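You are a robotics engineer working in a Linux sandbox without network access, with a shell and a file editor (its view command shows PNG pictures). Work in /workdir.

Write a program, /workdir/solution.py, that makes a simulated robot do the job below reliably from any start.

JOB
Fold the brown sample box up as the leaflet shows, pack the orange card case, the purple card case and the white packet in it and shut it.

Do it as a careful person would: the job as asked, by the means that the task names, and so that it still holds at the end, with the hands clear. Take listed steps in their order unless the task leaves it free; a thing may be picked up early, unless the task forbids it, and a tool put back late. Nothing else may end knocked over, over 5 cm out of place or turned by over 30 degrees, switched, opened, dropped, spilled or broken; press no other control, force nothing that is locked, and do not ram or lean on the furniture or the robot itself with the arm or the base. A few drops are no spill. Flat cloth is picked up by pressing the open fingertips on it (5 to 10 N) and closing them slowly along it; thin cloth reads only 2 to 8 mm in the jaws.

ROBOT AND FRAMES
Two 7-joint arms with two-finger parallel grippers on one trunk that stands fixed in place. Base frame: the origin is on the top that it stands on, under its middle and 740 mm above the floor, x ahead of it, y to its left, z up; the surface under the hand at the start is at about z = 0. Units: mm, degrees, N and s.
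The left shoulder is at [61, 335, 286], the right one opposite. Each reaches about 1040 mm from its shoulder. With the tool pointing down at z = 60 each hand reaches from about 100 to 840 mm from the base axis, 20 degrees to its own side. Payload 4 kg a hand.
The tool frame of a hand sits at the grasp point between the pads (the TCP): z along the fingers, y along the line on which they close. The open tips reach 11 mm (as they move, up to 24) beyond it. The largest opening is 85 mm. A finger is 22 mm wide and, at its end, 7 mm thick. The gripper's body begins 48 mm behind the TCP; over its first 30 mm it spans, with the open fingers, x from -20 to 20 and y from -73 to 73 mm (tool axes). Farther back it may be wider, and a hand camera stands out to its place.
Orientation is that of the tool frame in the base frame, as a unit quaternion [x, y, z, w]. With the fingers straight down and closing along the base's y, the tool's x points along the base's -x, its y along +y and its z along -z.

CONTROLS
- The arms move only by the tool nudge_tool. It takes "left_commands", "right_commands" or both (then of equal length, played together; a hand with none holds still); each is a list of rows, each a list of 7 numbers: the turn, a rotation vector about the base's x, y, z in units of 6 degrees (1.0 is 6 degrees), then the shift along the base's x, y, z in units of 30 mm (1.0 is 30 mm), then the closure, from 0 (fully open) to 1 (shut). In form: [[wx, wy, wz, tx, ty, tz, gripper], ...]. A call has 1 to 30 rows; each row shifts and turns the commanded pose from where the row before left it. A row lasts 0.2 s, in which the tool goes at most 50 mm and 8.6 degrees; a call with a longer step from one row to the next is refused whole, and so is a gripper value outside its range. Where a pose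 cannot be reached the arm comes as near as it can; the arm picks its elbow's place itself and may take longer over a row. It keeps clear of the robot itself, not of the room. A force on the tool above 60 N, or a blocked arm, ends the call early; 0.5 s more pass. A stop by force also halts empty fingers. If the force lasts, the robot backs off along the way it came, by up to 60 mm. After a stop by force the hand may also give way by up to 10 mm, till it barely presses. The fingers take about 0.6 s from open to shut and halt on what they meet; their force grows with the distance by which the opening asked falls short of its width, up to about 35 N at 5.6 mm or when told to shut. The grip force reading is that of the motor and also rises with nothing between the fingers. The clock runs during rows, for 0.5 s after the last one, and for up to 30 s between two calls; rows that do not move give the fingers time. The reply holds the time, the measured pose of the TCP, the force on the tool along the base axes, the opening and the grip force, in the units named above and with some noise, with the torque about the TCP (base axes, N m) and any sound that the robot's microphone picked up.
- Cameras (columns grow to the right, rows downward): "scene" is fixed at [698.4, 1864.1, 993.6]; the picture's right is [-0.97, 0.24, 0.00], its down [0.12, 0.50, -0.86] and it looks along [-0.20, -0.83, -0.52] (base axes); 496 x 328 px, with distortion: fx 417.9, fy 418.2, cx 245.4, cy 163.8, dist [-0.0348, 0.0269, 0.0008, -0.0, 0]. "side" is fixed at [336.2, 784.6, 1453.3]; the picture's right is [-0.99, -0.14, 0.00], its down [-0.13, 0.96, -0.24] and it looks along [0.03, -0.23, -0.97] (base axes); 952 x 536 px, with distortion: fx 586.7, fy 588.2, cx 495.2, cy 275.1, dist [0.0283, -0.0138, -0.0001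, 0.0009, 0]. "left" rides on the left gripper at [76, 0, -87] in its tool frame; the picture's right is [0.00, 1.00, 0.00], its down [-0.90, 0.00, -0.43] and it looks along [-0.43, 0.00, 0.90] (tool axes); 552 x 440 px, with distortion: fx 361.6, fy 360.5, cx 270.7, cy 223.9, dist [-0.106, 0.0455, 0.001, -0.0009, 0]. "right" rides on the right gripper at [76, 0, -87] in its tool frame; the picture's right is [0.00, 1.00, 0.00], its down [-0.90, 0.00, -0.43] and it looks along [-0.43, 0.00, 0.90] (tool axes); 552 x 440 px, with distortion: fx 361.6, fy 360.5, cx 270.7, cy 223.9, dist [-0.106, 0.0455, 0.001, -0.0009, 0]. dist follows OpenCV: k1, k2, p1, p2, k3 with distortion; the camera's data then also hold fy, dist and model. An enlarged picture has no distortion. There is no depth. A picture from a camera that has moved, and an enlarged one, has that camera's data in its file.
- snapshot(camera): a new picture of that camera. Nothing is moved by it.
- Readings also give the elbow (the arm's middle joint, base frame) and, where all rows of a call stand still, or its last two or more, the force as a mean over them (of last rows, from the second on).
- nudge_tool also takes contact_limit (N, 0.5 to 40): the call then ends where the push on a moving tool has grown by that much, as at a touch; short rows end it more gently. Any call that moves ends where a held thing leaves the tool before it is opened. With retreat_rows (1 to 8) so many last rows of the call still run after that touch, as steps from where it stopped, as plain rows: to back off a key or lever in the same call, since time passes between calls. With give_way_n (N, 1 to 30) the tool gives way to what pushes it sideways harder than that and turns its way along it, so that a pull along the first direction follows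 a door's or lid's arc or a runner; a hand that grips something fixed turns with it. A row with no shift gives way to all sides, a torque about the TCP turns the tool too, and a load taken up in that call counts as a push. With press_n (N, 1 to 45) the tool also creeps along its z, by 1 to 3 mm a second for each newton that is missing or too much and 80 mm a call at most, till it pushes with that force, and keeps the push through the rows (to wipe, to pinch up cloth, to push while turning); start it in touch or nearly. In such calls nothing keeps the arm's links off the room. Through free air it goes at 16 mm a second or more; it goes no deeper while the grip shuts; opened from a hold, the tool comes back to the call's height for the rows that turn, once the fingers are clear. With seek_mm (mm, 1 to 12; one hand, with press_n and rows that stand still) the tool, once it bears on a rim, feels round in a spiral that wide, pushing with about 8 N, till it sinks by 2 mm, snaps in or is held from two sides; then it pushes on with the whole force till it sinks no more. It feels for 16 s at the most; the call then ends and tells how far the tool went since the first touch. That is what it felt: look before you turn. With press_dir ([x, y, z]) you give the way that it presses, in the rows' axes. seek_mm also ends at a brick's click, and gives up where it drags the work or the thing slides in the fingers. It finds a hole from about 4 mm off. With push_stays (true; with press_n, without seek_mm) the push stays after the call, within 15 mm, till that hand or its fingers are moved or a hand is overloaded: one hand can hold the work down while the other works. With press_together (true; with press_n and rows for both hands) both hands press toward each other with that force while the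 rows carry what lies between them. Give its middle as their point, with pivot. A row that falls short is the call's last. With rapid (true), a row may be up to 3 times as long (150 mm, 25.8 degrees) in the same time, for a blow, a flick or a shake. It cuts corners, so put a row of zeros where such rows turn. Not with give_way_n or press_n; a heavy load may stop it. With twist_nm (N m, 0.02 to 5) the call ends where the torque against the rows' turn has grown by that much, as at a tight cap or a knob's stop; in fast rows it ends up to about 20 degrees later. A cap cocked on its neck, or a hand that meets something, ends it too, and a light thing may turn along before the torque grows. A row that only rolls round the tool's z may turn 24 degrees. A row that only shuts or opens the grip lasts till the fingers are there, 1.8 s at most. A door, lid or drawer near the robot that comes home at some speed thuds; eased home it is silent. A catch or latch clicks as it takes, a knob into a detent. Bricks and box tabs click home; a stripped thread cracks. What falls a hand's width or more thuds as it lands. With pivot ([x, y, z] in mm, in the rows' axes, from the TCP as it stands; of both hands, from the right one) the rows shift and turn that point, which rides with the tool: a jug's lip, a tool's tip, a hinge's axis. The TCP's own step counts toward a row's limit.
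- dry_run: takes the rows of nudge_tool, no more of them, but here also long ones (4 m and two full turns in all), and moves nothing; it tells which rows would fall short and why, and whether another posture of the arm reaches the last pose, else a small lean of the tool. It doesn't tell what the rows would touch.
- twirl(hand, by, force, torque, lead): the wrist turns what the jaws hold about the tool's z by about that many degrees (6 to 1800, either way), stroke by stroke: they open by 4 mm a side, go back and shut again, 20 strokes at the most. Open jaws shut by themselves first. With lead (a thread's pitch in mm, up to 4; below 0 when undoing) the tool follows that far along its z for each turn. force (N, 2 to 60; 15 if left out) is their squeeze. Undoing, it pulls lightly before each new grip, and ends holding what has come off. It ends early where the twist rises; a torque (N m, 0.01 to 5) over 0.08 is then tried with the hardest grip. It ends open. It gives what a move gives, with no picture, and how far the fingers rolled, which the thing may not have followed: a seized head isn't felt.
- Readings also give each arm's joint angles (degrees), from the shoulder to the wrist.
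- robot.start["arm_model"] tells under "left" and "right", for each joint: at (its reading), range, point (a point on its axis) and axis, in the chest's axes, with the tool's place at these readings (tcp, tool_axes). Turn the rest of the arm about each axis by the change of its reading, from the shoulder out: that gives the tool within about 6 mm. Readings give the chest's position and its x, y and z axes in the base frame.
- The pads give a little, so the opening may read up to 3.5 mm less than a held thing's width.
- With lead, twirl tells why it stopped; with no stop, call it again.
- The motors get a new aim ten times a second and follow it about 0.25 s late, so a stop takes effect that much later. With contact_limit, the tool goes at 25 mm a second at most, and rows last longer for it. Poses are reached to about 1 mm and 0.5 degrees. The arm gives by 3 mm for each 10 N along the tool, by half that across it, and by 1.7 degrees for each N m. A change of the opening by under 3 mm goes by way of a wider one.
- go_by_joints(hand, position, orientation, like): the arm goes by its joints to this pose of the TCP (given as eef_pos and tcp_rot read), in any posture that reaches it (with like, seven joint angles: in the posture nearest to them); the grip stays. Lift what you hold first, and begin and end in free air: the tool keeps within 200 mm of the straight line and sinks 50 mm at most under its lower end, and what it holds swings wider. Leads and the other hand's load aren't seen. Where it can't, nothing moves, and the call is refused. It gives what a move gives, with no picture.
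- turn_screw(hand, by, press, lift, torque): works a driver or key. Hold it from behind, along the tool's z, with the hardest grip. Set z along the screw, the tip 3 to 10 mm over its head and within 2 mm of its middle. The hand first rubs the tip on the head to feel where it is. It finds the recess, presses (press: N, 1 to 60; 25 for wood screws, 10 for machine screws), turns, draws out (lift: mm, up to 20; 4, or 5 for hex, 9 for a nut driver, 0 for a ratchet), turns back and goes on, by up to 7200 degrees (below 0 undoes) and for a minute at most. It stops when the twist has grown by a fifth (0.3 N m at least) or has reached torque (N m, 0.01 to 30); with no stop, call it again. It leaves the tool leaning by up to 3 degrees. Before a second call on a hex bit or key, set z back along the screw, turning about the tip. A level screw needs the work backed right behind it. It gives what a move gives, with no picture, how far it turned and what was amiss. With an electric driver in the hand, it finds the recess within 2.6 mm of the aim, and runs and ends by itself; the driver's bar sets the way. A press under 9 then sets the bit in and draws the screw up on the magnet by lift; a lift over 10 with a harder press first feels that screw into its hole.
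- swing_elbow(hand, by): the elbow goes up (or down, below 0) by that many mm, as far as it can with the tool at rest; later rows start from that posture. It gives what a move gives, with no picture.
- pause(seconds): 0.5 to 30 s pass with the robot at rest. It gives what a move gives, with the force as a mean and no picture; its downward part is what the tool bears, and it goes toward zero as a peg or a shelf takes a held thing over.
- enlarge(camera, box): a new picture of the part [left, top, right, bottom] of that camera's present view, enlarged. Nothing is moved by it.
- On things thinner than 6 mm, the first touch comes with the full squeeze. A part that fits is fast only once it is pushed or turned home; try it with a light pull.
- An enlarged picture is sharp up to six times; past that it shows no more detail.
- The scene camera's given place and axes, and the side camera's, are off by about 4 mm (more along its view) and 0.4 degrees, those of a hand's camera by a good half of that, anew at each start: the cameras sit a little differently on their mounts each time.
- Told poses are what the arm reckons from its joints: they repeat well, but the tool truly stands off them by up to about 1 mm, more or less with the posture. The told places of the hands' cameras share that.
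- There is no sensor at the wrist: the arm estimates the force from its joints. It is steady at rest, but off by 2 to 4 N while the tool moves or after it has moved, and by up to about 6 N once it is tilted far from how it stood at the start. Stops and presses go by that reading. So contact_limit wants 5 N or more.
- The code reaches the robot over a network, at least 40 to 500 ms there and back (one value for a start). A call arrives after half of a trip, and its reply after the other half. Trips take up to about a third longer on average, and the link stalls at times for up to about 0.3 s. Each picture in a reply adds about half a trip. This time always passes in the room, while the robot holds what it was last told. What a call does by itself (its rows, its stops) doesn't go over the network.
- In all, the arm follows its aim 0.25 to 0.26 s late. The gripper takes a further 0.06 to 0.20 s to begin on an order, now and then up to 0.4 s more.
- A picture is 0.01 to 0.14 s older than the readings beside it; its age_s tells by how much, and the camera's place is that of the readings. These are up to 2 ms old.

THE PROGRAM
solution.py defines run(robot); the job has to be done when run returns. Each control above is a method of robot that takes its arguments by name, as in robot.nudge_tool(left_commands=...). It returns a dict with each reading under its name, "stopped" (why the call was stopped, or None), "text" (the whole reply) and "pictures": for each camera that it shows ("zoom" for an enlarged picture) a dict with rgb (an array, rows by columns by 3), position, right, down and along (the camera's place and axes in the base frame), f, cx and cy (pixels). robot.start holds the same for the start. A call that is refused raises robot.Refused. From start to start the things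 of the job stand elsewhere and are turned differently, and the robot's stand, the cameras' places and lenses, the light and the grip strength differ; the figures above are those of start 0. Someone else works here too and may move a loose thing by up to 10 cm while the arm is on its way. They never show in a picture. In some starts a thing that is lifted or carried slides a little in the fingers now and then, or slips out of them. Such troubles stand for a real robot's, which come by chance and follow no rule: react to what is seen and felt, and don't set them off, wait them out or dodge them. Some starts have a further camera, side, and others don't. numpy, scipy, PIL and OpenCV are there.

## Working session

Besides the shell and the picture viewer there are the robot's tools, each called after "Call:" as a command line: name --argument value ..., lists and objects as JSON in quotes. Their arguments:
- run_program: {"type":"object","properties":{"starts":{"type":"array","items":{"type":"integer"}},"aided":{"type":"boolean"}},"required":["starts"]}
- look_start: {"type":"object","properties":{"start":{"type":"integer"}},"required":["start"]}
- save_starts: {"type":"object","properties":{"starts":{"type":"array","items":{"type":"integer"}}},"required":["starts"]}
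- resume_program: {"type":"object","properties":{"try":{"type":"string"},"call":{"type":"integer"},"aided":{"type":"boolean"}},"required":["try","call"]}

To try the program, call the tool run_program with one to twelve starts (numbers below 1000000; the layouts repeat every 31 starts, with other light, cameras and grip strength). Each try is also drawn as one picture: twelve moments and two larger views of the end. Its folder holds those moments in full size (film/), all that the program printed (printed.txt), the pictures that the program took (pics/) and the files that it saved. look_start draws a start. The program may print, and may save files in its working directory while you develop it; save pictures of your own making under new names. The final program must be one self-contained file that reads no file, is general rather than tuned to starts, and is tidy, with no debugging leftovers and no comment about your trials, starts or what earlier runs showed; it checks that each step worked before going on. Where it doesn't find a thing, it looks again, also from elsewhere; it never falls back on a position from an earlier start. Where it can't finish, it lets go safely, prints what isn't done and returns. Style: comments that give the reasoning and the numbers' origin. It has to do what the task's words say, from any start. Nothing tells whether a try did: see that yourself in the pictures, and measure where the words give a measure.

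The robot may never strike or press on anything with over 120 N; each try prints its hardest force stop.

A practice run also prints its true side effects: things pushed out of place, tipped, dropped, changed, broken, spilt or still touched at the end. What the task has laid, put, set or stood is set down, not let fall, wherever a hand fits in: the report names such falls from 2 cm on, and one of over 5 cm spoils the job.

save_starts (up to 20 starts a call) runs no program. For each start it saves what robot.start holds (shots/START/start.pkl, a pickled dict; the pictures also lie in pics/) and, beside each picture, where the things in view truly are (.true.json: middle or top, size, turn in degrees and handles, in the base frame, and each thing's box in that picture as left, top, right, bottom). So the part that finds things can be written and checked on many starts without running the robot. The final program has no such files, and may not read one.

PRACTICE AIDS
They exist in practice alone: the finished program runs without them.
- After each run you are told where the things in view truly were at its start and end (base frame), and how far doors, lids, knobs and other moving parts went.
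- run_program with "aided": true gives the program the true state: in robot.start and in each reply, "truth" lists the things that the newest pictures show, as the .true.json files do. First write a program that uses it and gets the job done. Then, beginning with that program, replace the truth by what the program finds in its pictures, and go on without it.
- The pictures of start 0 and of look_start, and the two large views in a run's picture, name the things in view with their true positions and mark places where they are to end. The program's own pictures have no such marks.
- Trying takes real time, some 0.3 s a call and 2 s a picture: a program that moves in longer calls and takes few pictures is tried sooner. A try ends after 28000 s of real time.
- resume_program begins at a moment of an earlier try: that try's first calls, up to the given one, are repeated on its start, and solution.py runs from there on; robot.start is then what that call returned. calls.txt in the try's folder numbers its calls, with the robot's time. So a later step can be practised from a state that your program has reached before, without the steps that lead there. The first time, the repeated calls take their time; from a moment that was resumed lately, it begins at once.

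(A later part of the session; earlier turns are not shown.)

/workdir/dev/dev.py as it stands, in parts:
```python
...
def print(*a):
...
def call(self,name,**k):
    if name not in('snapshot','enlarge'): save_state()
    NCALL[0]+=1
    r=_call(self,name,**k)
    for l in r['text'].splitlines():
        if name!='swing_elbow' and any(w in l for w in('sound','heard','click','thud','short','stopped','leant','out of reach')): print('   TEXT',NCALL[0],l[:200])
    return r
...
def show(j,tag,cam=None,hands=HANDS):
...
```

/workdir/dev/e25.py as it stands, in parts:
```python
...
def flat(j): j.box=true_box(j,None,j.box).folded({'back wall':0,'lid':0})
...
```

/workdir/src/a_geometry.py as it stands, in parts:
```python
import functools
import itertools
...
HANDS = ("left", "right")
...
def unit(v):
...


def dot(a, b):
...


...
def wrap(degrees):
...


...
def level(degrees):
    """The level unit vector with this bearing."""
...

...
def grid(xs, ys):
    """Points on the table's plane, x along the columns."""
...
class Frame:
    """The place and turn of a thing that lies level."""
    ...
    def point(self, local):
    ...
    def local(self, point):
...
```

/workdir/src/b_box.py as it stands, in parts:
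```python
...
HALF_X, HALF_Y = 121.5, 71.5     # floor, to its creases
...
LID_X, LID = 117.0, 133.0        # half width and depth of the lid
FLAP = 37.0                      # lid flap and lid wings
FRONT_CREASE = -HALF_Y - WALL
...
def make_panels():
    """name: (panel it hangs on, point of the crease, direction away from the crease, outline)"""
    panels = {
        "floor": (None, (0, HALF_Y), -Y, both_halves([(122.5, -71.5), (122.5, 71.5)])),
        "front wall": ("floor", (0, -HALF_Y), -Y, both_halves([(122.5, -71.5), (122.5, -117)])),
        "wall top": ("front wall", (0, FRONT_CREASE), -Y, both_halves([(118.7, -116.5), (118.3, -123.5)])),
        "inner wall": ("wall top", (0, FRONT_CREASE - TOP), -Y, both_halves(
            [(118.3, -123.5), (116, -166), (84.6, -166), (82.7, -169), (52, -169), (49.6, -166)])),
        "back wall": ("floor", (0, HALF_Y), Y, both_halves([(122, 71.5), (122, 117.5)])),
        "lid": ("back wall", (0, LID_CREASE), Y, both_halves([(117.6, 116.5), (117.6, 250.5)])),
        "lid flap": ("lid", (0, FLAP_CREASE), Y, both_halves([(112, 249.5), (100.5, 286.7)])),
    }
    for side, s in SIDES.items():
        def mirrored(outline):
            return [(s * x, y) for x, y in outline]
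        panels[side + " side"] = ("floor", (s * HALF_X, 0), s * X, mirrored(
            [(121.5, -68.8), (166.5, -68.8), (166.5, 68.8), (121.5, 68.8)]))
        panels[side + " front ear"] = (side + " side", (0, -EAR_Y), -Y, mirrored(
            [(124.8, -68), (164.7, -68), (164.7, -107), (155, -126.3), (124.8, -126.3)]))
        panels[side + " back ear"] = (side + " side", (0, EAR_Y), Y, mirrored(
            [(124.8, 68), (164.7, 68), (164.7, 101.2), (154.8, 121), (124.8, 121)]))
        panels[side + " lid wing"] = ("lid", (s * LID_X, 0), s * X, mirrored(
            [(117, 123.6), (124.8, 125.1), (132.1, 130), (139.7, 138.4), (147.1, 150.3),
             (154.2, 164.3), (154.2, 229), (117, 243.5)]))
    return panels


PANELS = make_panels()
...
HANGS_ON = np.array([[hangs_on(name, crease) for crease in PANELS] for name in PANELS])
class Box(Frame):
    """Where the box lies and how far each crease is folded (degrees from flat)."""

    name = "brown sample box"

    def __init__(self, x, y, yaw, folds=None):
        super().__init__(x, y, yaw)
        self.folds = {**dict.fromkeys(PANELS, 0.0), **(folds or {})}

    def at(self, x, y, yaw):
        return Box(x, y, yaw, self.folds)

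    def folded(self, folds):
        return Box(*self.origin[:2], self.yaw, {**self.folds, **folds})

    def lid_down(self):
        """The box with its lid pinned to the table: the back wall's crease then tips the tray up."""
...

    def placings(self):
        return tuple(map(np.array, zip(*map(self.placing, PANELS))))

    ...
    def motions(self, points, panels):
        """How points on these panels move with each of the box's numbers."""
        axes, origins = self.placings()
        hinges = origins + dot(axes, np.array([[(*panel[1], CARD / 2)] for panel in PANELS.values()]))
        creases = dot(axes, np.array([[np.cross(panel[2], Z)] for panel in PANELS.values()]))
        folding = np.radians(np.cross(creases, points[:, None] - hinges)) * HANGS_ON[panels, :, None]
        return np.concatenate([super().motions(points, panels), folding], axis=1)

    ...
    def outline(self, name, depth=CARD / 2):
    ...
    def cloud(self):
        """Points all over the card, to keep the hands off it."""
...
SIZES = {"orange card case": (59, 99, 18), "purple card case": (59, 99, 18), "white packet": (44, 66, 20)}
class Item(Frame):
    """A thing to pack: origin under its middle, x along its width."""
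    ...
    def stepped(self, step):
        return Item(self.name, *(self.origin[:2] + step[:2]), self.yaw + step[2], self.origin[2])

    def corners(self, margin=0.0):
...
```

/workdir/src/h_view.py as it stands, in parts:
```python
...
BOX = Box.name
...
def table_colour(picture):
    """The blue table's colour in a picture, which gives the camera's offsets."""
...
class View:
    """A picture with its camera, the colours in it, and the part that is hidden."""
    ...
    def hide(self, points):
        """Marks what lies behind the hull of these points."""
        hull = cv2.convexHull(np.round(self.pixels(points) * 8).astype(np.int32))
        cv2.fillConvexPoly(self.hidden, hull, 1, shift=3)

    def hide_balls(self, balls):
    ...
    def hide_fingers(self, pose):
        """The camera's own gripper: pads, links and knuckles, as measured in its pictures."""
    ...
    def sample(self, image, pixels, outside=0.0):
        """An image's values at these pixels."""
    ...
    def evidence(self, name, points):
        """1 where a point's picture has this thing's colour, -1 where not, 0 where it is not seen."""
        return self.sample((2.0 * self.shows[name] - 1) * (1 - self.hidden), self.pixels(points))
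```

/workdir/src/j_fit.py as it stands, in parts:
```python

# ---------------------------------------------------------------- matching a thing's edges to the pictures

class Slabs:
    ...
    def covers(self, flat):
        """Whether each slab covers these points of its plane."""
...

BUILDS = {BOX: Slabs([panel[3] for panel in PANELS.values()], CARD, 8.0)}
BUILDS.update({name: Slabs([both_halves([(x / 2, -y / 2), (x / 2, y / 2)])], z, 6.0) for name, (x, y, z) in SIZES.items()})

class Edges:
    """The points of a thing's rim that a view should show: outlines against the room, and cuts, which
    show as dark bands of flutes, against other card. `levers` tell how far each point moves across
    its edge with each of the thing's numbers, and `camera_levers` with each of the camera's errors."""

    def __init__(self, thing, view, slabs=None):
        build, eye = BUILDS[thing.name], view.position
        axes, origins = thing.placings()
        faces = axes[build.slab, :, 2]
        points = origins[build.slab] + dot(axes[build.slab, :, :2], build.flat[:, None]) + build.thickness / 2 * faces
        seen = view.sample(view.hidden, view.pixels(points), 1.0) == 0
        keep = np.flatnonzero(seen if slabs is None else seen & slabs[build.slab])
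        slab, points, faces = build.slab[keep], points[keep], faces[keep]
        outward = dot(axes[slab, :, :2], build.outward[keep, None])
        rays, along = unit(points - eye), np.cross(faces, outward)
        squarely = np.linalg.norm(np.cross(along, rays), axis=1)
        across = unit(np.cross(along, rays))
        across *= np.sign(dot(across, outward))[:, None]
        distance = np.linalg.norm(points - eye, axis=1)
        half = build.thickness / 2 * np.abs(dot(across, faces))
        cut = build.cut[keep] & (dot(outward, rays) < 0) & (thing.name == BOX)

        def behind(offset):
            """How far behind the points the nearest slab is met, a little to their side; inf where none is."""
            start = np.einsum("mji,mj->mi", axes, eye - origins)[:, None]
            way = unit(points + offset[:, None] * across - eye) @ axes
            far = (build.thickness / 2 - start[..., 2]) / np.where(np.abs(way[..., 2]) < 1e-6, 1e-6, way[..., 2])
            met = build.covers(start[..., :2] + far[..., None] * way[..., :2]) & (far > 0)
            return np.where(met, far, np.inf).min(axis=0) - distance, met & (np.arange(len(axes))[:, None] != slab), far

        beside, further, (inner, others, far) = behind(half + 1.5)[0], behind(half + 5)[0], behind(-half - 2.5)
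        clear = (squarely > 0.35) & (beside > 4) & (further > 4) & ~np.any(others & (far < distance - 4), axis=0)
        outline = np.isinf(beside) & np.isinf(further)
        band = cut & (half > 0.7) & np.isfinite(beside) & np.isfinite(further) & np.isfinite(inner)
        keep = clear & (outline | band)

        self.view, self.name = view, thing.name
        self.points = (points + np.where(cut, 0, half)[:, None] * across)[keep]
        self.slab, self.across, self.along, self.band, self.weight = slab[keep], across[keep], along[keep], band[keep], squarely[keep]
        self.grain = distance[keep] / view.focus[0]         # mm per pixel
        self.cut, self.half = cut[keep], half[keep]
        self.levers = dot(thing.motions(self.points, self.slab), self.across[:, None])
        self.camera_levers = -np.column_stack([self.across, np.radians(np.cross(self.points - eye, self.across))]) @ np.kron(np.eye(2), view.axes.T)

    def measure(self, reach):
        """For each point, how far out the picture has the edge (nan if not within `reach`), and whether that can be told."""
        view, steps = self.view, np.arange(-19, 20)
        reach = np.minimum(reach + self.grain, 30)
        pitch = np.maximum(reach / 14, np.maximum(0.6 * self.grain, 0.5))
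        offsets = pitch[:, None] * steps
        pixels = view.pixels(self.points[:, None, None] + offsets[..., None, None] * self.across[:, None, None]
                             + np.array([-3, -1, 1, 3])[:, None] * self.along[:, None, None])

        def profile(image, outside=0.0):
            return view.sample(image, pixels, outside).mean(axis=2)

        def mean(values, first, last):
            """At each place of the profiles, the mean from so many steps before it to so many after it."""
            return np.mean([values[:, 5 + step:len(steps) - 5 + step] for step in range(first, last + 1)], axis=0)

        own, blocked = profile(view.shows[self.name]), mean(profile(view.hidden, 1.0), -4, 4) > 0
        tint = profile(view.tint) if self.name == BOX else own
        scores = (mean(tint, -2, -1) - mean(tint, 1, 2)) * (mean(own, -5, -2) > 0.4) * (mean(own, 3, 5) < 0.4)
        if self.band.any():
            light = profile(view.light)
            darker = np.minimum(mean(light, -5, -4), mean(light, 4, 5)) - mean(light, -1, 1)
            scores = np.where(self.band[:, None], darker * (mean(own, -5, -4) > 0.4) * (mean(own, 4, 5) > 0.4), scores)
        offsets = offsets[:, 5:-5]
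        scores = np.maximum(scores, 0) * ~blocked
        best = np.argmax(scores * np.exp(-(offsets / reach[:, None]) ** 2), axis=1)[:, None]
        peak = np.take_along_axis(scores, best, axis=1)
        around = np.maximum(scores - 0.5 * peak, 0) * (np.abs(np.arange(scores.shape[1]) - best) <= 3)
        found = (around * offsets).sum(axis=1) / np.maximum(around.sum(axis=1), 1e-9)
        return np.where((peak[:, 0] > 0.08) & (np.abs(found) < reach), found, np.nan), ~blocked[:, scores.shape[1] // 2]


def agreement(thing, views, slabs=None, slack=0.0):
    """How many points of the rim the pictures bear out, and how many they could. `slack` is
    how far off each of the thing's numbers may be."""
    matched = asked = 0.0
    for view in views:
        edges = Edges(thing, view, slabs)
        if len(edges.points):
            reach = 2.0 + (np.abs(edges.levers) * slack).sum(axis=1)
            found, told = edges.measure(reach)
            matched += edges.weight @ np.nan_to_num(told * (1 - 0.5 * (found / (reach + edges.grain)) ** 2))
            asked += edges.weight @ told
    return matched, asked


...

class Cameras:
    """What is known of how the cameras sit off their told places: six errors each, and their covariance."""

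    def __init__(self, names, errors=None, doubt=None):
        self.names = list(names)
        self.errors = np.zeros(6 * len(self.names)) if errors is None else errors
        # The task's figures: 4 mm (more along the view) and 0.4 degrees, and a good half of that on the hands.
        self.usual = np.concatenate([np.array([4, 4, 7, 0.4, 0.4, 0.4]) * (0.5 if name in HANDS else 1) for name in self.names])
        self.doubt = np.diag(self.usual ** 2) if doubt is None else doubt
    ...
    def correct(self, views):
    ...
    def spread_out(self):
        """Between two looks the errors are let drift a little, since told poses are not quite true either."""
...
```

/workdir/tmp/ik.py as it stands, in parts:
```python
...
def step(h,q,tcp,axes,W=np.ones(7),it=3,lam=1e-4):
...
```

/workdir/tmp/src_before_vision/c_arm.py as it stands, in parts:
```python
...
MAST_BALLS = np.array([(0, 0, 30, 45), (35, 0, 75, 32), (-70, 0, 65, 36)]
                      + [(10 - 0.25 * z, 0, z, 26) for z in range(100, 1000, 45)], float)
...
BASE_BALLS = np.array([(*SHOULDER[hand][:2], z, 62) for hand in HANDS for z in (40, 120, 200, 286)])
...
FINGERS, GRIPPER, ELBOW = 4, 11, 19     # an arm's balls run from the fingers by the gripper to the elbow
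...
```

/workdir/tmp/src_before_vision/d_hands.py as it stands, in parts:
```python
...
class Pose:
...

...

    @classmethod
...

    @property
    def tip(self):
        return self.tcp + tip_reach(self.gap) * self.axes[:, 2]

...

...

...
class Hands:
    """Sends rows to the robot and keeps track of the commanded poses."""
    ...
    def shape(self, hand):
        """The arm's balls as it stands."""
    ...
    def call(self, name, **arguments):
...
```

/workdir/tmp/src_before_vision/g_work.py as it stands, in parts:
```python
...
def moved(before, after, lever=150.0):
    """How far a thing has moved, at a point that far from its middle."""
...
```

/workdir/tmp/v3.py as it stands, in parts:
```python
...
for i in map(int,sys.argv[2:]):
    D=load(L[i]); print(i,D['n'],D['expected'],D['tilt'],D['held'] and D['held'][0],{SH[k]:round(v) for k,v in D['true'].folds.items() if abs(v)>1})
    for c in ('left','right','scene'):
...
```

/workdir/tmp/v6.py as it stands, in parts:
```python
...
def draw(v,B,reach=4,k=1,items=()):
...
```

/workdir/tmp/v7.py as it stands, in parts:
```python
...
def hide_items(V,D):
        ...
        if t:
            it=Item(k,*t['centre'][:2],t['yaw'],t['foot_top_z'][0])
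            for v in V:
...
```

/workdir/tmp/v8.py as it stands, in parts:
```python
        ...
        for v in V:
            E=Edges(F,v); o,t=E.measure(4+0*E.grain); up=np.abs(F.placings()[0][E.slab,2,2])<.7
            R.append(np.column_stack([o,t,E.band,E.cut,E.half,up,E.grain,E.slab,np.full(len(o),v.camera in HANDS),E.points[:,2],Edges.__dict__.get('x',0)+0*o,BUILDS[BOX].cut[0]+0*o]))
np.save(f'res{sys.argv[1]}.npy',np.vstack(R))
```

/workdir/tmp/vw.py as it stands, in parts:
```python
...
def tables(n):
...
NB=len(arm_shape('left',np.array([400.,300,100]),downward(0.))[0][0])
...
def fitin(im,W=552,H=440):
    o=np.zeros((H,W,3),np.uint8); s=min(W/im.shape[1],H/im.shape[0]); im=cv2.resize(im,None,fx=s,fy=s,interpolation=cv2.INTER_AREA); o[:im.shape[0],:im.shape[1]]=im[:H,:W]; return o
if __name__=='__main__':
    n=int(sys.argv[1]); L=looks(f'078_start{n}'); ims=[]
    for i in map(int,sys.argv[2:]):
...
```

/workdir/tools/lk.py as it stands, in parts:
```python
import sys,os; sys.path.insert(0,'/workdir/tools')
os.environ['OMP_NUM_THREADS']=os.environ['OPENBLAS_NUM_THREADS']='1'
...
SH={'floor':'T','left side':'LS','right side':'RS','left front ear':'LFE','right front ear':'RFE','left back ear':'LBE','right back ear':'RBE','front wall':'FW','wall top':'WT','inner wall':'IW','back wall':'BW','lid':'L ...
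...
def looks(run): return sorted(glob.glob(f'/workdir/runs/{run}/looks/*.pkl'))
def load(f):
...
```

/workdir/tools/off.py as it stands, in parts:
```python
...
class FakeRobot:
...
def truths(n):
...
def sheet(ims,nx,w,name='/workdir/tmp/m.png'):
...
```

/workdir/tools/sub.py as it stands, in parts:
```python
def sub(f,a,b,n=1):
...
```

View /workdir/tmp/m.png

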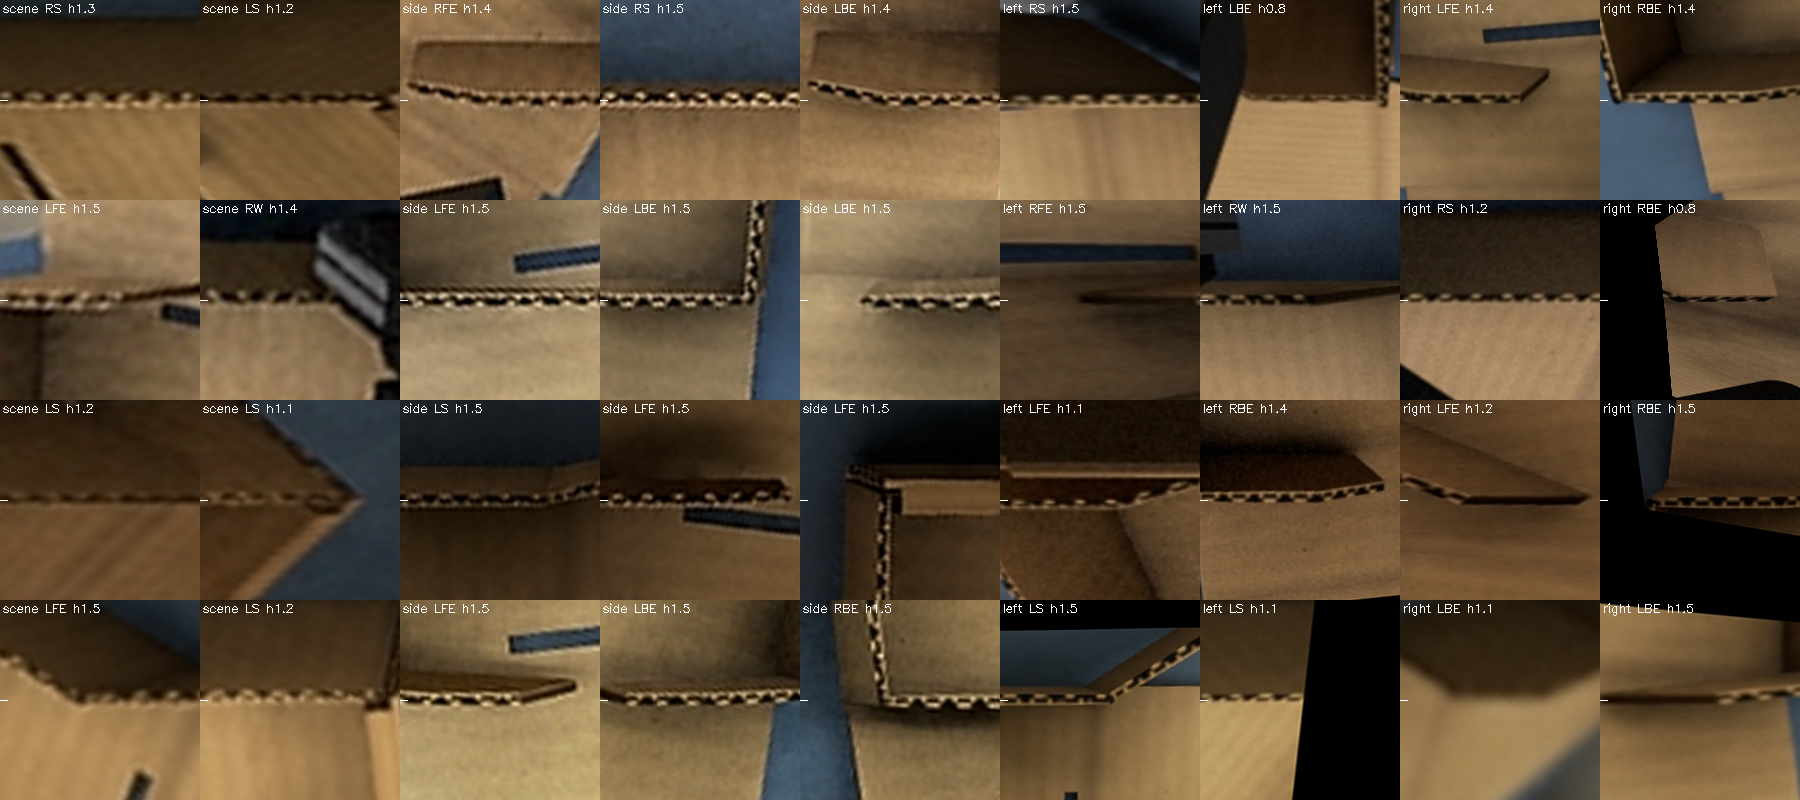

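```bash
cd /workdir; python3 - <<'E'
import sys; sys.path.insert(0,'/workdir/tools')
from sub import sub
f='/workdir/src/j_fit.py'
s=open(f).read()
a=s.index('class Edges:'); b=s.index('def agreement(')
s=s[:a]+'''class Edges:
    """The points of a thing's rim that a view should show: outlines against the room, and, against other
    card, cuts that face upward and show their flutes. `levers` tell how far each point moves across
    its edge with each of the thing's numbers, and `camera_levers` with each of the camera's errors."""

    def __init__(self, thing, view, slabs=None):
        build, eye = BUILDS[thing.name], view.position
        axes, origins = thing.placings
        faces = axes[build.slab, :, 2]
        points = origins[build.slab] + dot(axes[build.slab, :, :2], build.flat[:, None]) + build.thickness / 2 * faces
        seen = view.sample(view.hidden, view.pixels(points), 1.0) == 0
        keep = np.flatnonzero(seen if slabs is None else seen & slabs[build.slab])
        slab, points, faces = build.slab[keep], points[keep], faces[keep]
        outward = dot(axes[slab, :, :2], build.outward[keep, None])
        distance = np.linalg.norm(points - eye, axis=1)
        rays, along = (points - eye) / distance[:, None], np.cross(faces, outward)
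        across = np.cross(along, rays)
        squarely = np.linalg.norm(across, axis=1)
        across = unit(across) * np.sign(dot(across, outward))[:, None]
        half = build.thickness / 2 * np.abs(dot(across, faces))         # of the rim's width as it is seen
        grain = distance / view.focus[0]                                # mm per pixel

        def behind(offset):
            """For each slab, how far behind the points it is met a little to their side; inf where it is not."""
            start = np.einsum("mji,mj->mi", axes, eye - origins)[:, None]
            way = unit(points + offset[:, None] * across - eye) @ axes
            far = (build.thickness / 2 - start[..., 2]) / np.where(np.abs(way[..., 2]) < 1e-6, 1e-6, way[..., 2])
            return np.where(build.covers(start[..., :2] + far[..., None] * way[..., :2]) & (far > 0), far - distance, np.inf)

        inside = np.where(np.arange(len(axes))[:, None] == slab, np.inf, behind(-half - 2.5)).min(axis=0)
        beyond = np.minimum(behind(half + 1.5), behind(half + 5)).min(axis=0)
        cut = build.cut[keep] & (dot(outward, rays) < 0) & (thing.name == BOX)
        fluted = cut & (outward[:, 2] > 0.5) & (half > 0.6) & (grain < FLUTE / 3.5) & np.isfinite(beyond)
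        keep = (squarely > 0.35) & (beyond > 4) & (inside > -4) & (np.isinf(beyond) | fluted)

        # The flutes' dark holes leave a cut half as brown as a face, so its edge is found near its middle.
        self.points = (points + (half * np.where(cut, 0.25 * (outward[:, 2] > 0.5) * ~fluted, 1))[:, None] * across)[keep]
        self.view, self.name, self.slab, self.fluted = view, thing.name, slab[keep], fluted[keep]
        self.across, self.along, self.weight, self.grain = across[keep], along[keep], squarely[keep], grain[keep]
        self.levers = dot(thing.motions(self.points, self.slab), self.across[:, None])
        turning = np.radians(np.cross(self.points - eye, self.across))
        self.camera_levers = -np.hstack([self.across @ view.axes.T, turning @ view.axes.T])

    def measure(self, reach):
        """For each point, how far out the picture has its edge (nan if not within `reach`), and whether that can be told."""
        view, reach = self.view, np.minimum(reach + self.grain, 30)
        offsets = np.maximum(reach / 14, np.maximum(0.6 * self.grain, 0.5))[:, None] * np.arange(-19, 20)

        def pixels(which, taps):
            return view.pixels((self.points[:, None] + offsets[..., None] * self.across[:, None])[which, :, None]
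                               + taps[:, None] * self.along[which, None, None])

        def mean(profiles, first, last):
            """At each place of the profiles, the mean from so many steps before it to so many after it."""
            return np.mean([profiles[:, 5 + step:offsets.shape[1] - 5 + step] for step in range(first, last + 1)], axis=0)

        lines = pixels(slice(None), np.array([-2.2, 0, 2.2]))
        own, tint, blocked = (view.sample(image, lines, rest).mean(axis=2) for image, rest in ((view.shows[self.name], 0), (view.tint, 0), (view.hidden, 1)))
        tint, blocked = tint if self.name == BOX else own, mean(blocked, -4, 4) > 0
        scores = (mean(tint, -2, -1) - mean(tint, 1, 2)) * (mean(own, -5, -2) > 0.4) * (mean(own, 3, 5) < 0.4)
        if self.fluted.any():
            phases = np.arange(-3.5, 4) / 4
            ripple = np.abs(view.sample(view.light, pixels(self.fluted, FLUTE * phases)) @ np.exp(2j * np.pi * phases)) / 4
            scores[self.fluted] = (mean(ripple, -1, 1) - np.minimum(mean(ripple, -5, -5), mean(ripple, 5, 5))) * (mean(own, -5, 5) > 0.4)[self.fluted]
        offsets, scores = offsets[:, 5:-5], np.maximum(scores, 0) * ~blocked
        best = np.argmax(scores * np.exp(-(offsets / reach[:, None]) ** 2), axis=1)[:, None]
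        peak = np.take_along_axis(scores, best, axis=1)
        around = np.maximum(scores - 0.5 * peak, 0) * (np.abs(np.arange(scores.shape[1]) - best) <= 3)
        found = (around * offsets).sum(axis=1) / np.maximum(around.sum(axis=1), 1e-9)
        return np.where((peak[:, 0] > 0.07) & (np.abs(found) < reach), found, np.nan), ~blocked[:, scores.shape[1] // 2]


'''+s[b:]
s=s.replace('''BUILDS = {BOX''','''FLUTE = 6.4                      # mm from flute to flute on a cut
BUILDS = {BOX''')
open(f,'w').write(s)
f='/workdir/src/b_box.py'
sub(f,'''    def placings(self):
        return tuple(''','''    @functools.cached_property
    def placings(self):
        return tuple(''')
sub(f,'''    def placings(self):
        return self.axes''','''    @property
    def placings(self):
        return self.axes''')
sub(f,'self.placings()','self.placings')
E
cd tmp; sed -i 's/E\.band/E.fluted/g; s/placings()/placings/' v6.py v8.py v9.py; sed -i 's/E.cut,E.half/0*o,0*o/' v8.py
(timeout 500 python3 v8.py 0 1 7 &  timeout 500 python3 v8.py 3 12 13; wait); python3 - <<'E'
from lk import *
R=np.vstack([np.load('res0.npy'),np.load('res3.npy')]); R=R[R[:,1]>0]
for hand in (1,0):
      o=f'hand{hand}: '
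      for lo,hi in ((0,.4),(.4,.8),(.8,1.),(1,1.2),(1.2,1.4),(1.4,2)):
        m=(R[:,8]==hand)&(R[:,2]==1)&(R[:,6]>=lo)&(R[:,6]<hi); x=R[m,0]
        if m.sum()>30: o+=f' [{lo}] n{m.sum()} f{np.isfinite(x).mean():.2f} {np.nanmedian(x):+.2f}±{1.48*np.nanmedian(np.abs(x-np.nanmedian(x))):.2f}'
      print(o)
E
```

```text
hand1:  [0] n441 f0.99 -0.41±0.19 [0.4] n1712 f0.97 -0.43±0.34
hand0:  [0.4] n497 f0.99 -0.68±0.34 [0.8] n1582 f0.97 -0.57±0.31 [1] n2684 f0.93 -0.84±0.46 [1.2] n1735 f0.87 -0.92±0.35 [1.4] n389 f0.79 -0.83±0.79
```

```bash
cd /workdir; python3 - <<'E'
import sys; sys.path.insert(0,'/workdir/tools')
from sub import sub
f='/workdir/src/j_fit.py'
sub(f,'''        # The flutes' dark holes leave a cut half as brown as a face, so its edge is found near its middle.
        self.points = (points + (half * np.where(cut, 0.25 * (outward[:, 2] > 0.5) * ~fluted, 1))[:, None] * across)[keep]''',
'''        # A cut is half as brown as a face, so its edge is found near its middle; the shares are measured.
        self.points = (points + (half * np.select([fluted, cut], [-0.45, 0.25 * (outward[:, 2] > 0.5)], 1))[:, None] * across)[keep]''')
s=open(f).read()
a=s.index('def agreement('); b=s.index('class Cameras:')
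s=s[:a]+'''class Support:
    """For each slab of a thing, how many points of its rim the views could show (`asked`) and how many they bear
    out (`matched`). `slack` is how far off each of the thing's numbers may be."""

    def __init__(self, thing, views, slabs=None, slack=0.0):
        self.matched, self.asked = np.zeros((2, len(thing.placings[0])))
        for view in views:
            edges = Edges(thing, view, slabs)
            if len(edges.slab):
                reach = 2.0 + (np.abs(edges.levers) * slack).sum(axis=1)
                found, told = edges.measure(reach)
                np.add.at(self.matched, edges.slab, edges.weight * told * np.nan_to_num(1 - 0.5 * (found / (reach + edges.grain)) ** 2))
                np.add.at(self.asked, edges.slab, edges.weight * told)
        # Of the right edges about 9 in 10 are found, and of wrong ones 1 in 5.
        self.merit = self.matched.sum() - 0.5 * self.asked.sum()
        self.share = self.matched.sum() / max(self.asked.sum(), 1e-9)


def search(thing, views, middle, reach, yaws, cell):
    """Looks for a thing by its colour, up to `reach` from `middle`. The views are laid over each other on level
    planes at the thing's heights, and the thing is tried all over them. Returns its best place at each yaw, the best first."""
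    if thing.name == BOX:
        points = thing.local(thing.cloud())
        weights = np.ones(len(points))
    else:
        # Its top has the colour, and the table round it has not.
        top = grid(np.linspace(-0.42, 0.42, 4), np.linspace(-0.44, 0.44, 6)).reshape(-1, 3) + Z
        ring = level(np.arange(0, 360, 20))
        points = np.vstack([top * thing.size, ring / np.abs(ring).max(axis=1)[:, None] * (thing.size / 2 + 20) + thing.size * Z / 2])
        weights = np.repeat([1, -0.7], [len(top), len(ring)])
    rim, count = math.ceil(np.linalg.norm(points, axis=1).max() / cell), math.ceil(reach / cell)
    ticks, heights = np.arange(-count - rim, count + rim + 1) * cell, np.round((points[:, 2] - 2) / 8) * 8 + 2
    plane = grid(middle[0] + ticks, middle[1] + ticks)
    maps = {height: sum(view.evidence(thing.name, plane + height * Z) for view in views) for height in set(heights)}
    found = []
    for yaw in yaws:
        cells = np.round(Frame(0, 0, yaw).point(points)[:, :2] / cell).astype(int) + rim
        scores = sum(weight * maps[height][y:y + 2 * count + 1, x:x + 2 * count + 1] for (x, y), height, weight in zip(cells, heights, weights.tolist()))
        row, column = np.unravel_index(scores.argmax(), scores.shape)
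        found.append((scores.max(), thing.at(*plane[row + rim, column + rim, :2], yaw)))
    return [place for _, place in sorted(found, key=lambda pair: -pair[0])]


'''+s[b:]
open(f,'w').write(s)
sub('/workdir/src/b_box.py','''    @property
    def placings(self):
        return self.axes''','''    def at(self, x, y, yaw):
        return Item(self.name, x, y, yaw, self.origin[2])

    @property
    def placings(self):
        return self.axes''')
sub('/workdir/src/b_box.py','return Item(self.name, *(self.origin[:2] + step[:2]), self.yaw + step[2], self.origin[2])','return self.at(*(self.origin[:2] + step[:2]), self.yaw + step[2])')
f='/workdir/src/h_view.py'
sub(f,'''        hull = cv2.convexHull(np.round(self.pixels(points) * 8).astype(np.int32))
        cv2.fillConvexPoly(self.hidden, hull, 1, shift=3)
''','''        if np.max((points - self.position) @ self.axes[2]) > 0:
            cv2.fillConvexPoly(self.hidden, cv2.convexHull(np.round(self.pixels(points) * 8).astype(np.int32)), 1, shift=3)

    def without(self, hulls):
        """This view with more hidden."""
        view = copy.copy(self)
        view.hidden = self.hidden.copy()
        for points in hulls:
            view.hide(points)
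        return view
''')
sub(f,'''        """1 where a point's picture has this thing's colour, -1 where not, 0 where it is not seen."""
        return self.sample((2.0 * self.shows[name] - 1) * (1 - self.hidden), self.pixels(points))''',
'''        """1 where a point's picture has this thing's colour, -1 where not, 0 where it is not seen. The arms are white."""
        return self.sample(np.where(self.shows[name], 1, self.white - 1) * (1 - self.hidden), self.pixels(points))''')
sub('/workdir/src/a_geometry.py','import functools','import copy\nimport functools')
E
cat > src/k_eyes.py <<'E'


# ---------------------------------------------------------------- keeping track of the things

CREASES = list(PANELS)
ANY_YAW = np.arange(0, 360, 4)


class Eyes:
    """Takes pictures and finds the box, its folds and the items in them."""

    def __init__(self, hands):
        self.hands = hands
        self.whole = hands.robot.start["pictures"]
        self.tables = {camera: table_colour(picture) for camera, picture in self.whole.items()}
        self.cameras = Cameras(self.whole)
        self.unsure = np.zeros(len(CREASES))        # how far each fold may be off, in degrees

    def view(self, camera, picture):
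        view = View(camera, picture, self.tables[camera])
        self.cameras.correct([view])
        view.hide_balls(np.vstack([MAST_BALLS, BASE_BALLS] + [self.hands.shape(hand)[GRIPPER * (hand == camera):] for hand in HANDS]))
        if camera in HANDS:
            view.hide_fingers(self.hands.measured(camera))
        return view

    def take(self, points=None):
        """A view from each camera. Those that stand fixed are enlarged round the points, if there are any."""
        self.cameras = self.cameras.spread_out()
        views = []
        for camera, whole in self.whole.items():
            if camera in HANDS or points is None:
                picture = self.hands.call("snapshot", camera=camera)["pictures"][camera]
            else:
                frame = View(camera, whole, self.tables[camera])
                pixels, margin = frame.pixels(points), 50 * frame.focus[0] / np.linalg.norm(frame.position - points.mean(axis=0))
                box = [*np.clip(pixels.min(axis=0) - margin, 0, frame.size - 40), *np.clip(pixels.max(axis=0) + margin, 40, frame.size)]
                picture = self.hands.call("enlarge", camera=camera, box=[int(value) for value in box])["pictures"]["zoom"]
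            views.append(self.view(camera, picture))
        return views

    def fit(self, thing, spread, views):
        """Returns the support, the fitted thing, its new spread and the cameras."""
        thing, spread, cameras = self.cameras.fit(thing, np.array(spread, float), views)
        return Support(thing, views), thing, spread, cameras

    def best_fit(self, places, spread, views):
        """The best fit from the first of these places and from the next ones that differ much."""
        starts = []
        for place in places[:len(places) // 3 + 1]:
            if len(starts) < 3 and all(moved(start, place) > 60 for start in starts):
                starts.append(place)
        return max((self.fit(start, spread, views) for start in starts), key=lambda fit: fit[0].merit)

    def sweep(self, box, crease, views):
        """The box with one crease at the angle that the edges of all that hangs on it speak for most."""
        number, now = CREASES.index(crease), box.folds[crease]
        slack = np.zeros(3 + len(CREASES))
        slack[3 + number] = 3.0
        angles = np.arange(-42 if "ear" in crease else 0, 115, 6)
        merits = [Support(box.folded({crease: angle}), views, HANGS_ON[:, number], slack).merit - min(abs(angle - now) / 10, 2) for angle in (now, *angles)]
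        return box.folded({crease: (now, *angles)[np.argmax(merits)]})

    def find_box(self, views, box, outcomes=({},), anywhere=False):
        """The box as the views show it, or None. `outcomes` are the folds that the last stroke may have
        left, the intended ones first; other folds creep only."""
        loose = np.array([crease in outcomes[0] for crease in CREASES])
        creep = [3.0 if crease in ("floor", "back wall", "lid") and abs(angle) > 2 else 1.5 if abs(angle) > 2 else 0.4 for crease, angle in box.folds.items()]
        folding = np.where(loose, 7.0, np.minimum(np.hypot(self.unsure, creep), 7.0))
        best = None if anywhere else self.fit(box.folded(outcomes[0]), [5, 5, 2, *folding], views)

        def placed(fit):
            steady = ~HANGS_ON[:, loose].any(axis=1)
            return fit and fit[0].asked.sum() > 25 and fit[0].matched[steady].sum() >= 0.65 * fit[0].asked[steady].sum()

        if not placed(best):
            self.cameras.correct(views)
            places = search(box.folded(outcomes[0]), views, box.origin, *((1000, ANY_YAW, 10) if anywhere else (140, box.yaw + np.arange(-45, 46, 3), 6)))
            found = self.best_fit(places, [6, 6, 2.5, *folding], views)
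            best = max(best or found, found, key=lambda fit: fit[0].merit)

        for number, outcome in enumerate(outcomes):
            support, fitted = best[:2]
            denied = (support.asked > 5) & (support.matched < 0.4 * support.asked)
            if number and not denied.any():
                break
            best[3].correct(views)
            guess = start = fitted.folded(outcome) if number else fitted
            for crease in itertools.compress(CREASES, (loose | denied) & (np.arange(len(CREASES)) > 0)):
                guess = self.sweep(guess, crease, views)
            if number or guess.folds != start.folds:
                best = max(best, self.fit(guess, [2, 2, 1, *np.where(denied, 5.0, folding)], views), key=lambda fit: fit[0].merit)

        support, fitted, spread, cameras = best
        if support.asked.sum() < 25 or support.share < 0.6 or np.hypot(*spread[:2]) + 150 * math.radians(spread[2]) > 6:
            return None
        self.cameras, self.unsure = cameras, spread[3:]
        return fitted

    def find_item(self, views, item, box, anywhere=False):
        """An item as the views show it: as it was if they do not show that place, and None if it is not to be found."""
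        def unblocked(view):
            """The panels whose plane lies between the camera and the item may hide it."""
            (axes, origins), middle = box.placings, item.origin + item.size[2] / 2 * Z
            between_them = dot(view.position - origins, axes[:, :, 2]) * dot(middle - origins, axes[:, :, 2]) < 0
            return view.without(box.outline(name) for name in itertools.compress(PANELS, between_them))

        def shown(fit):
            return fit[0].asked.sum() > 12 and fit[0].share > 0.6

        self.cameras.correct(views)
        if not anywhere:
            near = list(map(unblocked, views))
            fit = self.fit(item, [4, 4, 4], near)
            if shown(fit):
                return fit[1]
            if fit[0].asked.sum() < 12:
                return item
        fit = self.best_fit(search(item, views, item.origin, 1000 if anywhere else 200, np.arange(0, 180, 12), 8 if anywhere else 5), [6, 6, 8], views)
        return fit[1] if shown(fit) else None
E
cd tmp; cat > v10.py <<'E'
# sequential tracking on the recorded looks
from vw import *
class FH:
    def __init__(s,n): s.robot=FakeRobot(n); s.H=Hands(s.robot); s.D=None
    def shape(s,h): return s.H.shape(h) if s.D is None else s.D['balls'][NB*HANDS.index(h):][:NB]
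    def measured(s,h): return s.H.measured(h) if s.D is None else s.D['hands'][h]
def titem(D,k):
    t=D['truth'].get(k); return t and Item(k,*t['centre'][:2],t['yaw'],t['foot_top_z'][0])
CLOSE=[{'back wall':86,'lid':74,'lid flap':40},{'back wall':88,'lid':79,'lid flap':88},{'back wall':30,'lid':45,'lid flap':54}]
def track(n,drop=(),verbose=False,upto=999,show=None):
    H=FH(n)
    for c in drop: H.robot.start['pictures'].pop(c)
    E=Eyes(H); V=[E.view(c,p) for c,p in H.robot.start['pictures'].items()]; t0=time.process_time()
    B=E.find_box(V,Box(300,0,0),anywhere=True); folds=B.folds; R=[]; FE=[]; IE=[]
    for i,f in enumerate(looks(f'078_start{n}')[:upto]):
        D=H.D=load(f); T=D['true']; t=time.process_time(); E.cameras=E.cameras.spread_out()
        V=[E.view(c,p) for c,p in D['pics'].items() if c not in drop]
        box=D['pbox'].folded(folds); ex=D['expected']; out=[ex]+([{k:folds[k] for k in ex}] if ex else [])
        if ex.get('lid',0)>80: out=[ex]+CLOSE
        pinned=D['held'] and box.local(D['held'][1].tip)[1]>HALF_Y and box.folds['back wall']>3 and 'back wall' not in ex
        its=[x for x in (titem(D,k) for k in SIZES) if x]
        F=E.find_box([v.without(x.corners(3) for x in its) for v in V],box.lid_down() if pinned else box,out)
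        o=''; bad=False
        if F is None: o+='LOST '; F=T; bad=True
        folds={**F.folds,'floor':0}
        d=T.local(F.origin); R.append([*d[:2],wrap(F.yaw-T.yaw)]); bad|=np.hypot(*d[:2])>2.2
        o+=f'{d[0]:.1f} {d[1]:.1f} {wrap(F.yaw-T.yaw):.2f} '
        for k in PANELS:
            e=F.folds[k]-T.folds[k]; live=k=='floor' or 'brown sample box '+k in D['truth']
            if k in ex and live: FE.append((SH[k],e))
            if live and abs(e)>(3.5 if verbose or k in ex else 6): o+=f' {SH[k]}{"*"*(k in ex)}{T.folds[k]:.0f}{e:+.0f}(s{E.unsure[CREASES.index(k)]:.0f})'; bad=True
        for k,it in D['pitems'].items():
            x=titem(D,k); G=E.find_item(V,it,F)
            if G is None: o+=f' {k[:3]} NONE'; bad=True
            elif x and G is not it:
                e=np.linalg.norm((G.origin-x.origin)[:2]); a=abs(wrap(2*(G.yaw-x.yaw))/2); IE.append((e,a))
                if e>3.5 or a>4: o+=f' {k[:3]} {e:.1f} {a:.0f}'; bad=True
        if bad or verbose: builtins.print(f'  {n}/{i}',o,f't{time.process_time()-t:.1f}')
        if show and i in show: show[i]=(V,F,D)
    R=np.array(R); IE=np.array(IE or [(0,0)])
    print(n,'rms',np.sqrt((R**2).mean(0)).round(2),'first',R[0].round(1),'fold rms',np.sqrt(np.mean([e*e for _,e in FE] or [0])).round(1),'items',len(IE),np.sqrt((IE**2).mean(0)).round(1),'cpu',round(time.process_time()-t0))
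if __name__=='__main__':
    drop=[a for a in sys.argv[1:] if a in('side','scene')]
    for n in sys.argv[1:]:
        if n.isdigit(): track(int(n),drop,'-v' in sys.argv)
E
(timeout 500 python3 v10.py 3 0 > o1.txt 2>&1 &  timeout 500 python3 v10.py 1 7 > o2.txt 2>&1; wait); cat o1.txt o2.txt
```

```text
Traceback (most recent call last):
  File "/workdir/tmp/v10.py", line 45, in <module>
    if n.isdigit(): track(int(n),drop,'-v' in sys.argv)
                    ~~~~~^^^^^^^^^^^^^^^^^^^^^^^^^^^^^^
  File "/workdir/tmp/v10.py", line 14, in track
    B=E.find_box(V,Box(300,0,0),anywhere=True); folds=B.folds; R=[]; FE=[]; IE=[]
                                                      ^^^^^^^
AttributeError: 'NoneType' object has no attribute 'folds'
  1/50 0.4 0.2 -0.08  LFE90-6(s2) t0.2
  1/51 0.3 0.3 -0.10  LFE90-6(s2) t0.2
  1/52 0.5 0.2 -0.10  LFE90-6(s2) t0.4
  1/53 0.4 0.5 -0.15  LFE90-6(s2) t0.2
  1/54 0.4 0.6 -0.18  LFE90-6(s2) t0.1
  1/55 0.7 1.8 0.01  T7-6(s0) BW*7-9(s2) LFE90-6(s2) t0.7
  1/57 0.4 0.5 0.03  LFE90-6(s2) t0.2
  1/58 0.4 0.6 0.03  LFE90-7(s2) t0.3
  1/59 0.4 0.4 0.05  RFE90-6(s1) t0.2
  1/60 0.3 0.6 0.02  RFE90-6(s1) t0.2
  1/61 0.1 0.6 -0.00  RFE90-7(s1) t0.3
  1/65 0.2 0.6 0.26  LFE90-6(s1) t0.2
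  1/66 0.4 0.7 -0.03  LFE90-7(s1) RFE90-8(s2) t0.2
  1/67 0.7 0.6 -0.02  LFE90-7(s2) t0.1
  1/68 1.0 0.7 0.04  LFE90-8(s2) RFE90-8(s2) t0.1
  1/69 1.0 0.6 0.05  LFE90-8(s2) RFE90-9(s2) t0.2
  1/70 1.0 0.7 0.06  LFE90-9(s2) t0.2
  1/71 0.8 0.6 0.00  LFE90-10(s2) t0.1
  1/72 1.0 0.7 0.04  LFE90-10(s2) t0.2
  1/73 0.7 0.8 0.03  LFE90-10(s2) t0.2
  1/74 0.8 0.8 0.02  LFE90-10(s2) RFE90-10(s2) t0.1
  1/75 0.7 0.6 0.04  RFE90-10(s2) t0.2
  1/76 0.8 0.6 0.04  LFE90-11(s2) t0.2
  1/77 1.0 0.6 0.01  LFE90-10(s2) RFE90-10(s2) t0.2
  1/78 0.9 0.7 -0.01  LFE90-10(s2) RFE90-10(s2) t0.2
  1/79 0.7 0.6 0.02  LFE90-9(s2) RFE90-10(s1) t0.1
  1/80 0.6 0.5 0.01  LFE90-10(s2) RFE90-10(s1) t0.1
  1/81 0.4 0.5 0.21  LFE90-10(s2) LBE89-10(s1) RFE90-10(s2) RBE89-7(s2) t0.6
1 rms [0.61 0.52 0.09] first [ 0.2 -0.9 -0.1] fold rms 1.9 items 92 [0.8 0.3] cpu 21
  7/45 0.4 1.1 -0.13  FW89-7(s1) WT83+7(s7) BW*6-5(s1) t1.4
  7/46 0.3 1.2 -0.10  FW89-7(s1) WT83+7(s7) t0.7
  7/47 1.2 1.6 0.35  T9-7(s0) WT79+11(s7) IW100-10(s7) BW*9-9(s1) LBE80-13(s3) t1.2
  7/48 0.5 -0.1 0.18  WT79+11(s7) t0.5
  7/49 0.6 -0.0 0.16  IW100-10(s7) t0.2
  7/50 0.3 -0.0 0.05  IW100-10(s7) t0.4
  7/51 -0.1 -0.2 -0.01  WT79+11(s7) IW100-10(s7) t0.2
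  7/52 -0.1 -0.3 -0.01  WT79+11(s7) IW100-10(s7) t0.2
  7/53 0.2 -0.2 -0.01  WT79+11(s7) IW100-10(s7) t0.4
  7/54 -0.3 -0.1 -0.02  WT79+11(s7) IW100-10(s7) t0.2
  7/55 0.2 -0.1 -0.13  WT79+11(s7) IW100-10(s7) t0.2
  7/56 0.4 0.1 0.05  WT79+11(s7) IW100-10(s7) t0.2
  7/57 0.4 -0.4 -0.11  WT79+10(s7) IW100-10(s7) t0.2
  7/58 0.4 -0.5 -0.13  WT79+10(s7) IW100-10(s7) t0.3
  7/60 0.2 0.1 0.03  WT79+10(s7) IW100-10(s7) t0.2
  7/61 0.3 0.2 0.03  WT79+10(s7) IW100-10(s7) t0.2
  7/63 0.2 0.4 0.05  WT79+10(s7) IW100-10(s7) t0.2
  7/64 0.3 0.5 0.07  WT79+9(s7) IW100-10(s7) t0.2
  7/65 0.2 0.4 0.07  WT79+9(s7) IW100-10(s7) t0.2
  7/66 0.2 0.4 0.06  WT79+9(s7) IW100-10(s7) ora NONE t0.3
  7/67 0.2 0.6 0.06  WT79+9(s7) IW100-10(s7) t0.2
  7/68 0.1 0.1 0.02  WT79+8(s7) IW100-10(s7) t0.1
  7/69 -0.0 0.3 -0.02  WT79+8(s7) IW100-10(s7) t0.1
  7/70 0.4 0.3 0.17  WT79+8(s7) IW100-10(s7) RBE83+31(s2) t3.7
  7/71 0.4 0.4 0.30  WT79+7(s7) IW100-10(s7) t0.4
  7/72 0.5 0.5 0.17  WT79+7(s7) IW100-10(s7) t0.2
  7/76 0.7 -0.5 0.07  FL*54-36(s1) t2.1
  7/77 0.3 -0.0 0.23  FL53-53(s5) LW88-64(s1) t0.8
  7/78 0.5 -0.1 0.10  LW88-61(s1) t0.4
7 rms [0.38 0.41 0.19] first [-0.3 -0.2 -0.2] fold rms 5.8 items 163 [0.9 0.2] cpu 43
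```

```bash
cd /workdir/tmp; cat > v11.py <<'E'
# global search at the start
from v10 import *
from v6 import draw
def first(n,drop=(),show=False):
    H=FH(n)
    for c in drop: H.robot.start['pictures'].pop(c)
    E=Eyes(H); V=[E.view(c,p) for c,p in H.robot.start['pictures'].items()]; t0=time.process_time(); T=truths(n)
    t=T['brown sample box']; TB=Box(*t['centre'][:2],t['yaw'])
    if show:
        P=search(Box(300,0,0),V,(300,0),1000,ANY_YAW,10); print(TB.origin,TB.yaw,[(p.origin[:2].tolist(),p.yaw) for p in P[:8]])
        f=E.best_fit(P,[6,6,2.5]+[.4]*15,V); print(f[1].origin,f[1].yaw,f[0].share,f[0].asked.sum(),f[2][:3]); f[3].correct(V)
        sheet([fitin(draw(v,f[1],3,2),900,600) for v in V],2,900)
    B=E.find_box(V,Box(300,0,0),anywhere=True); o=f'{n} '
    o+='box NONE' if B is None else f'box {np.linalg.norm(B.origin-TB.origin):.1f} {wrap(B.yaw-TB.yaw):.1f} '+' '.join(f'{SH[k]}{a:.0f}' for k,a in B.folds.items() if abs(a)>2)
    for k in SIZES:
        G=E.find_item(V,Item(k,300,0,0),B or TB,anywhere=True); t=T.get(k)
        o+=f' | {k[:3]} '+('NONE' if G is None else f'{np.linalg.norm(G.origin[:2]-t["centre"][:2]):.1f} {wrap(2*(G.yaw-t["yaw"]))/2:.0f}' if t else 'no truth')
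    print(o,f't{time.process_time()-t0:.1f}')
if __name__=='__main__':
    drop=[a for a in sys.argv[1:] if a in('side','scene')]
    for n in sys.argv[1:]:
        if n.isdigit(): first(int(n),drop,'-v' in sys.argv)
E
python3 v11.py 3 -v
```

```text
[ 197. -139.    0.] 168.0 [([190.0, -150.0], np.int64(168)), ([180.0, -140.0], np.int64(172)), ([200.0, -150.0], np.int64(164)), ([210.0, -140.0], np.int64(160)), ([180.0, -140.0], np.int64(176)), ([160.0, -260.0], np.int64(344)), ([170.0, -250.0], np.int64(348)), ([210.0, -140.0], np.int64(156))]
[ 194.00903271 -145.1248081     0.        ] 168.04716966986288 0.9735293697144466 273.5371781531587 [4.12766908 4.20695514 0.31156241]
3 box NONE | ora 1.4 -0 | pur 0.5 1 | whi 2.2 1 t2.1
```

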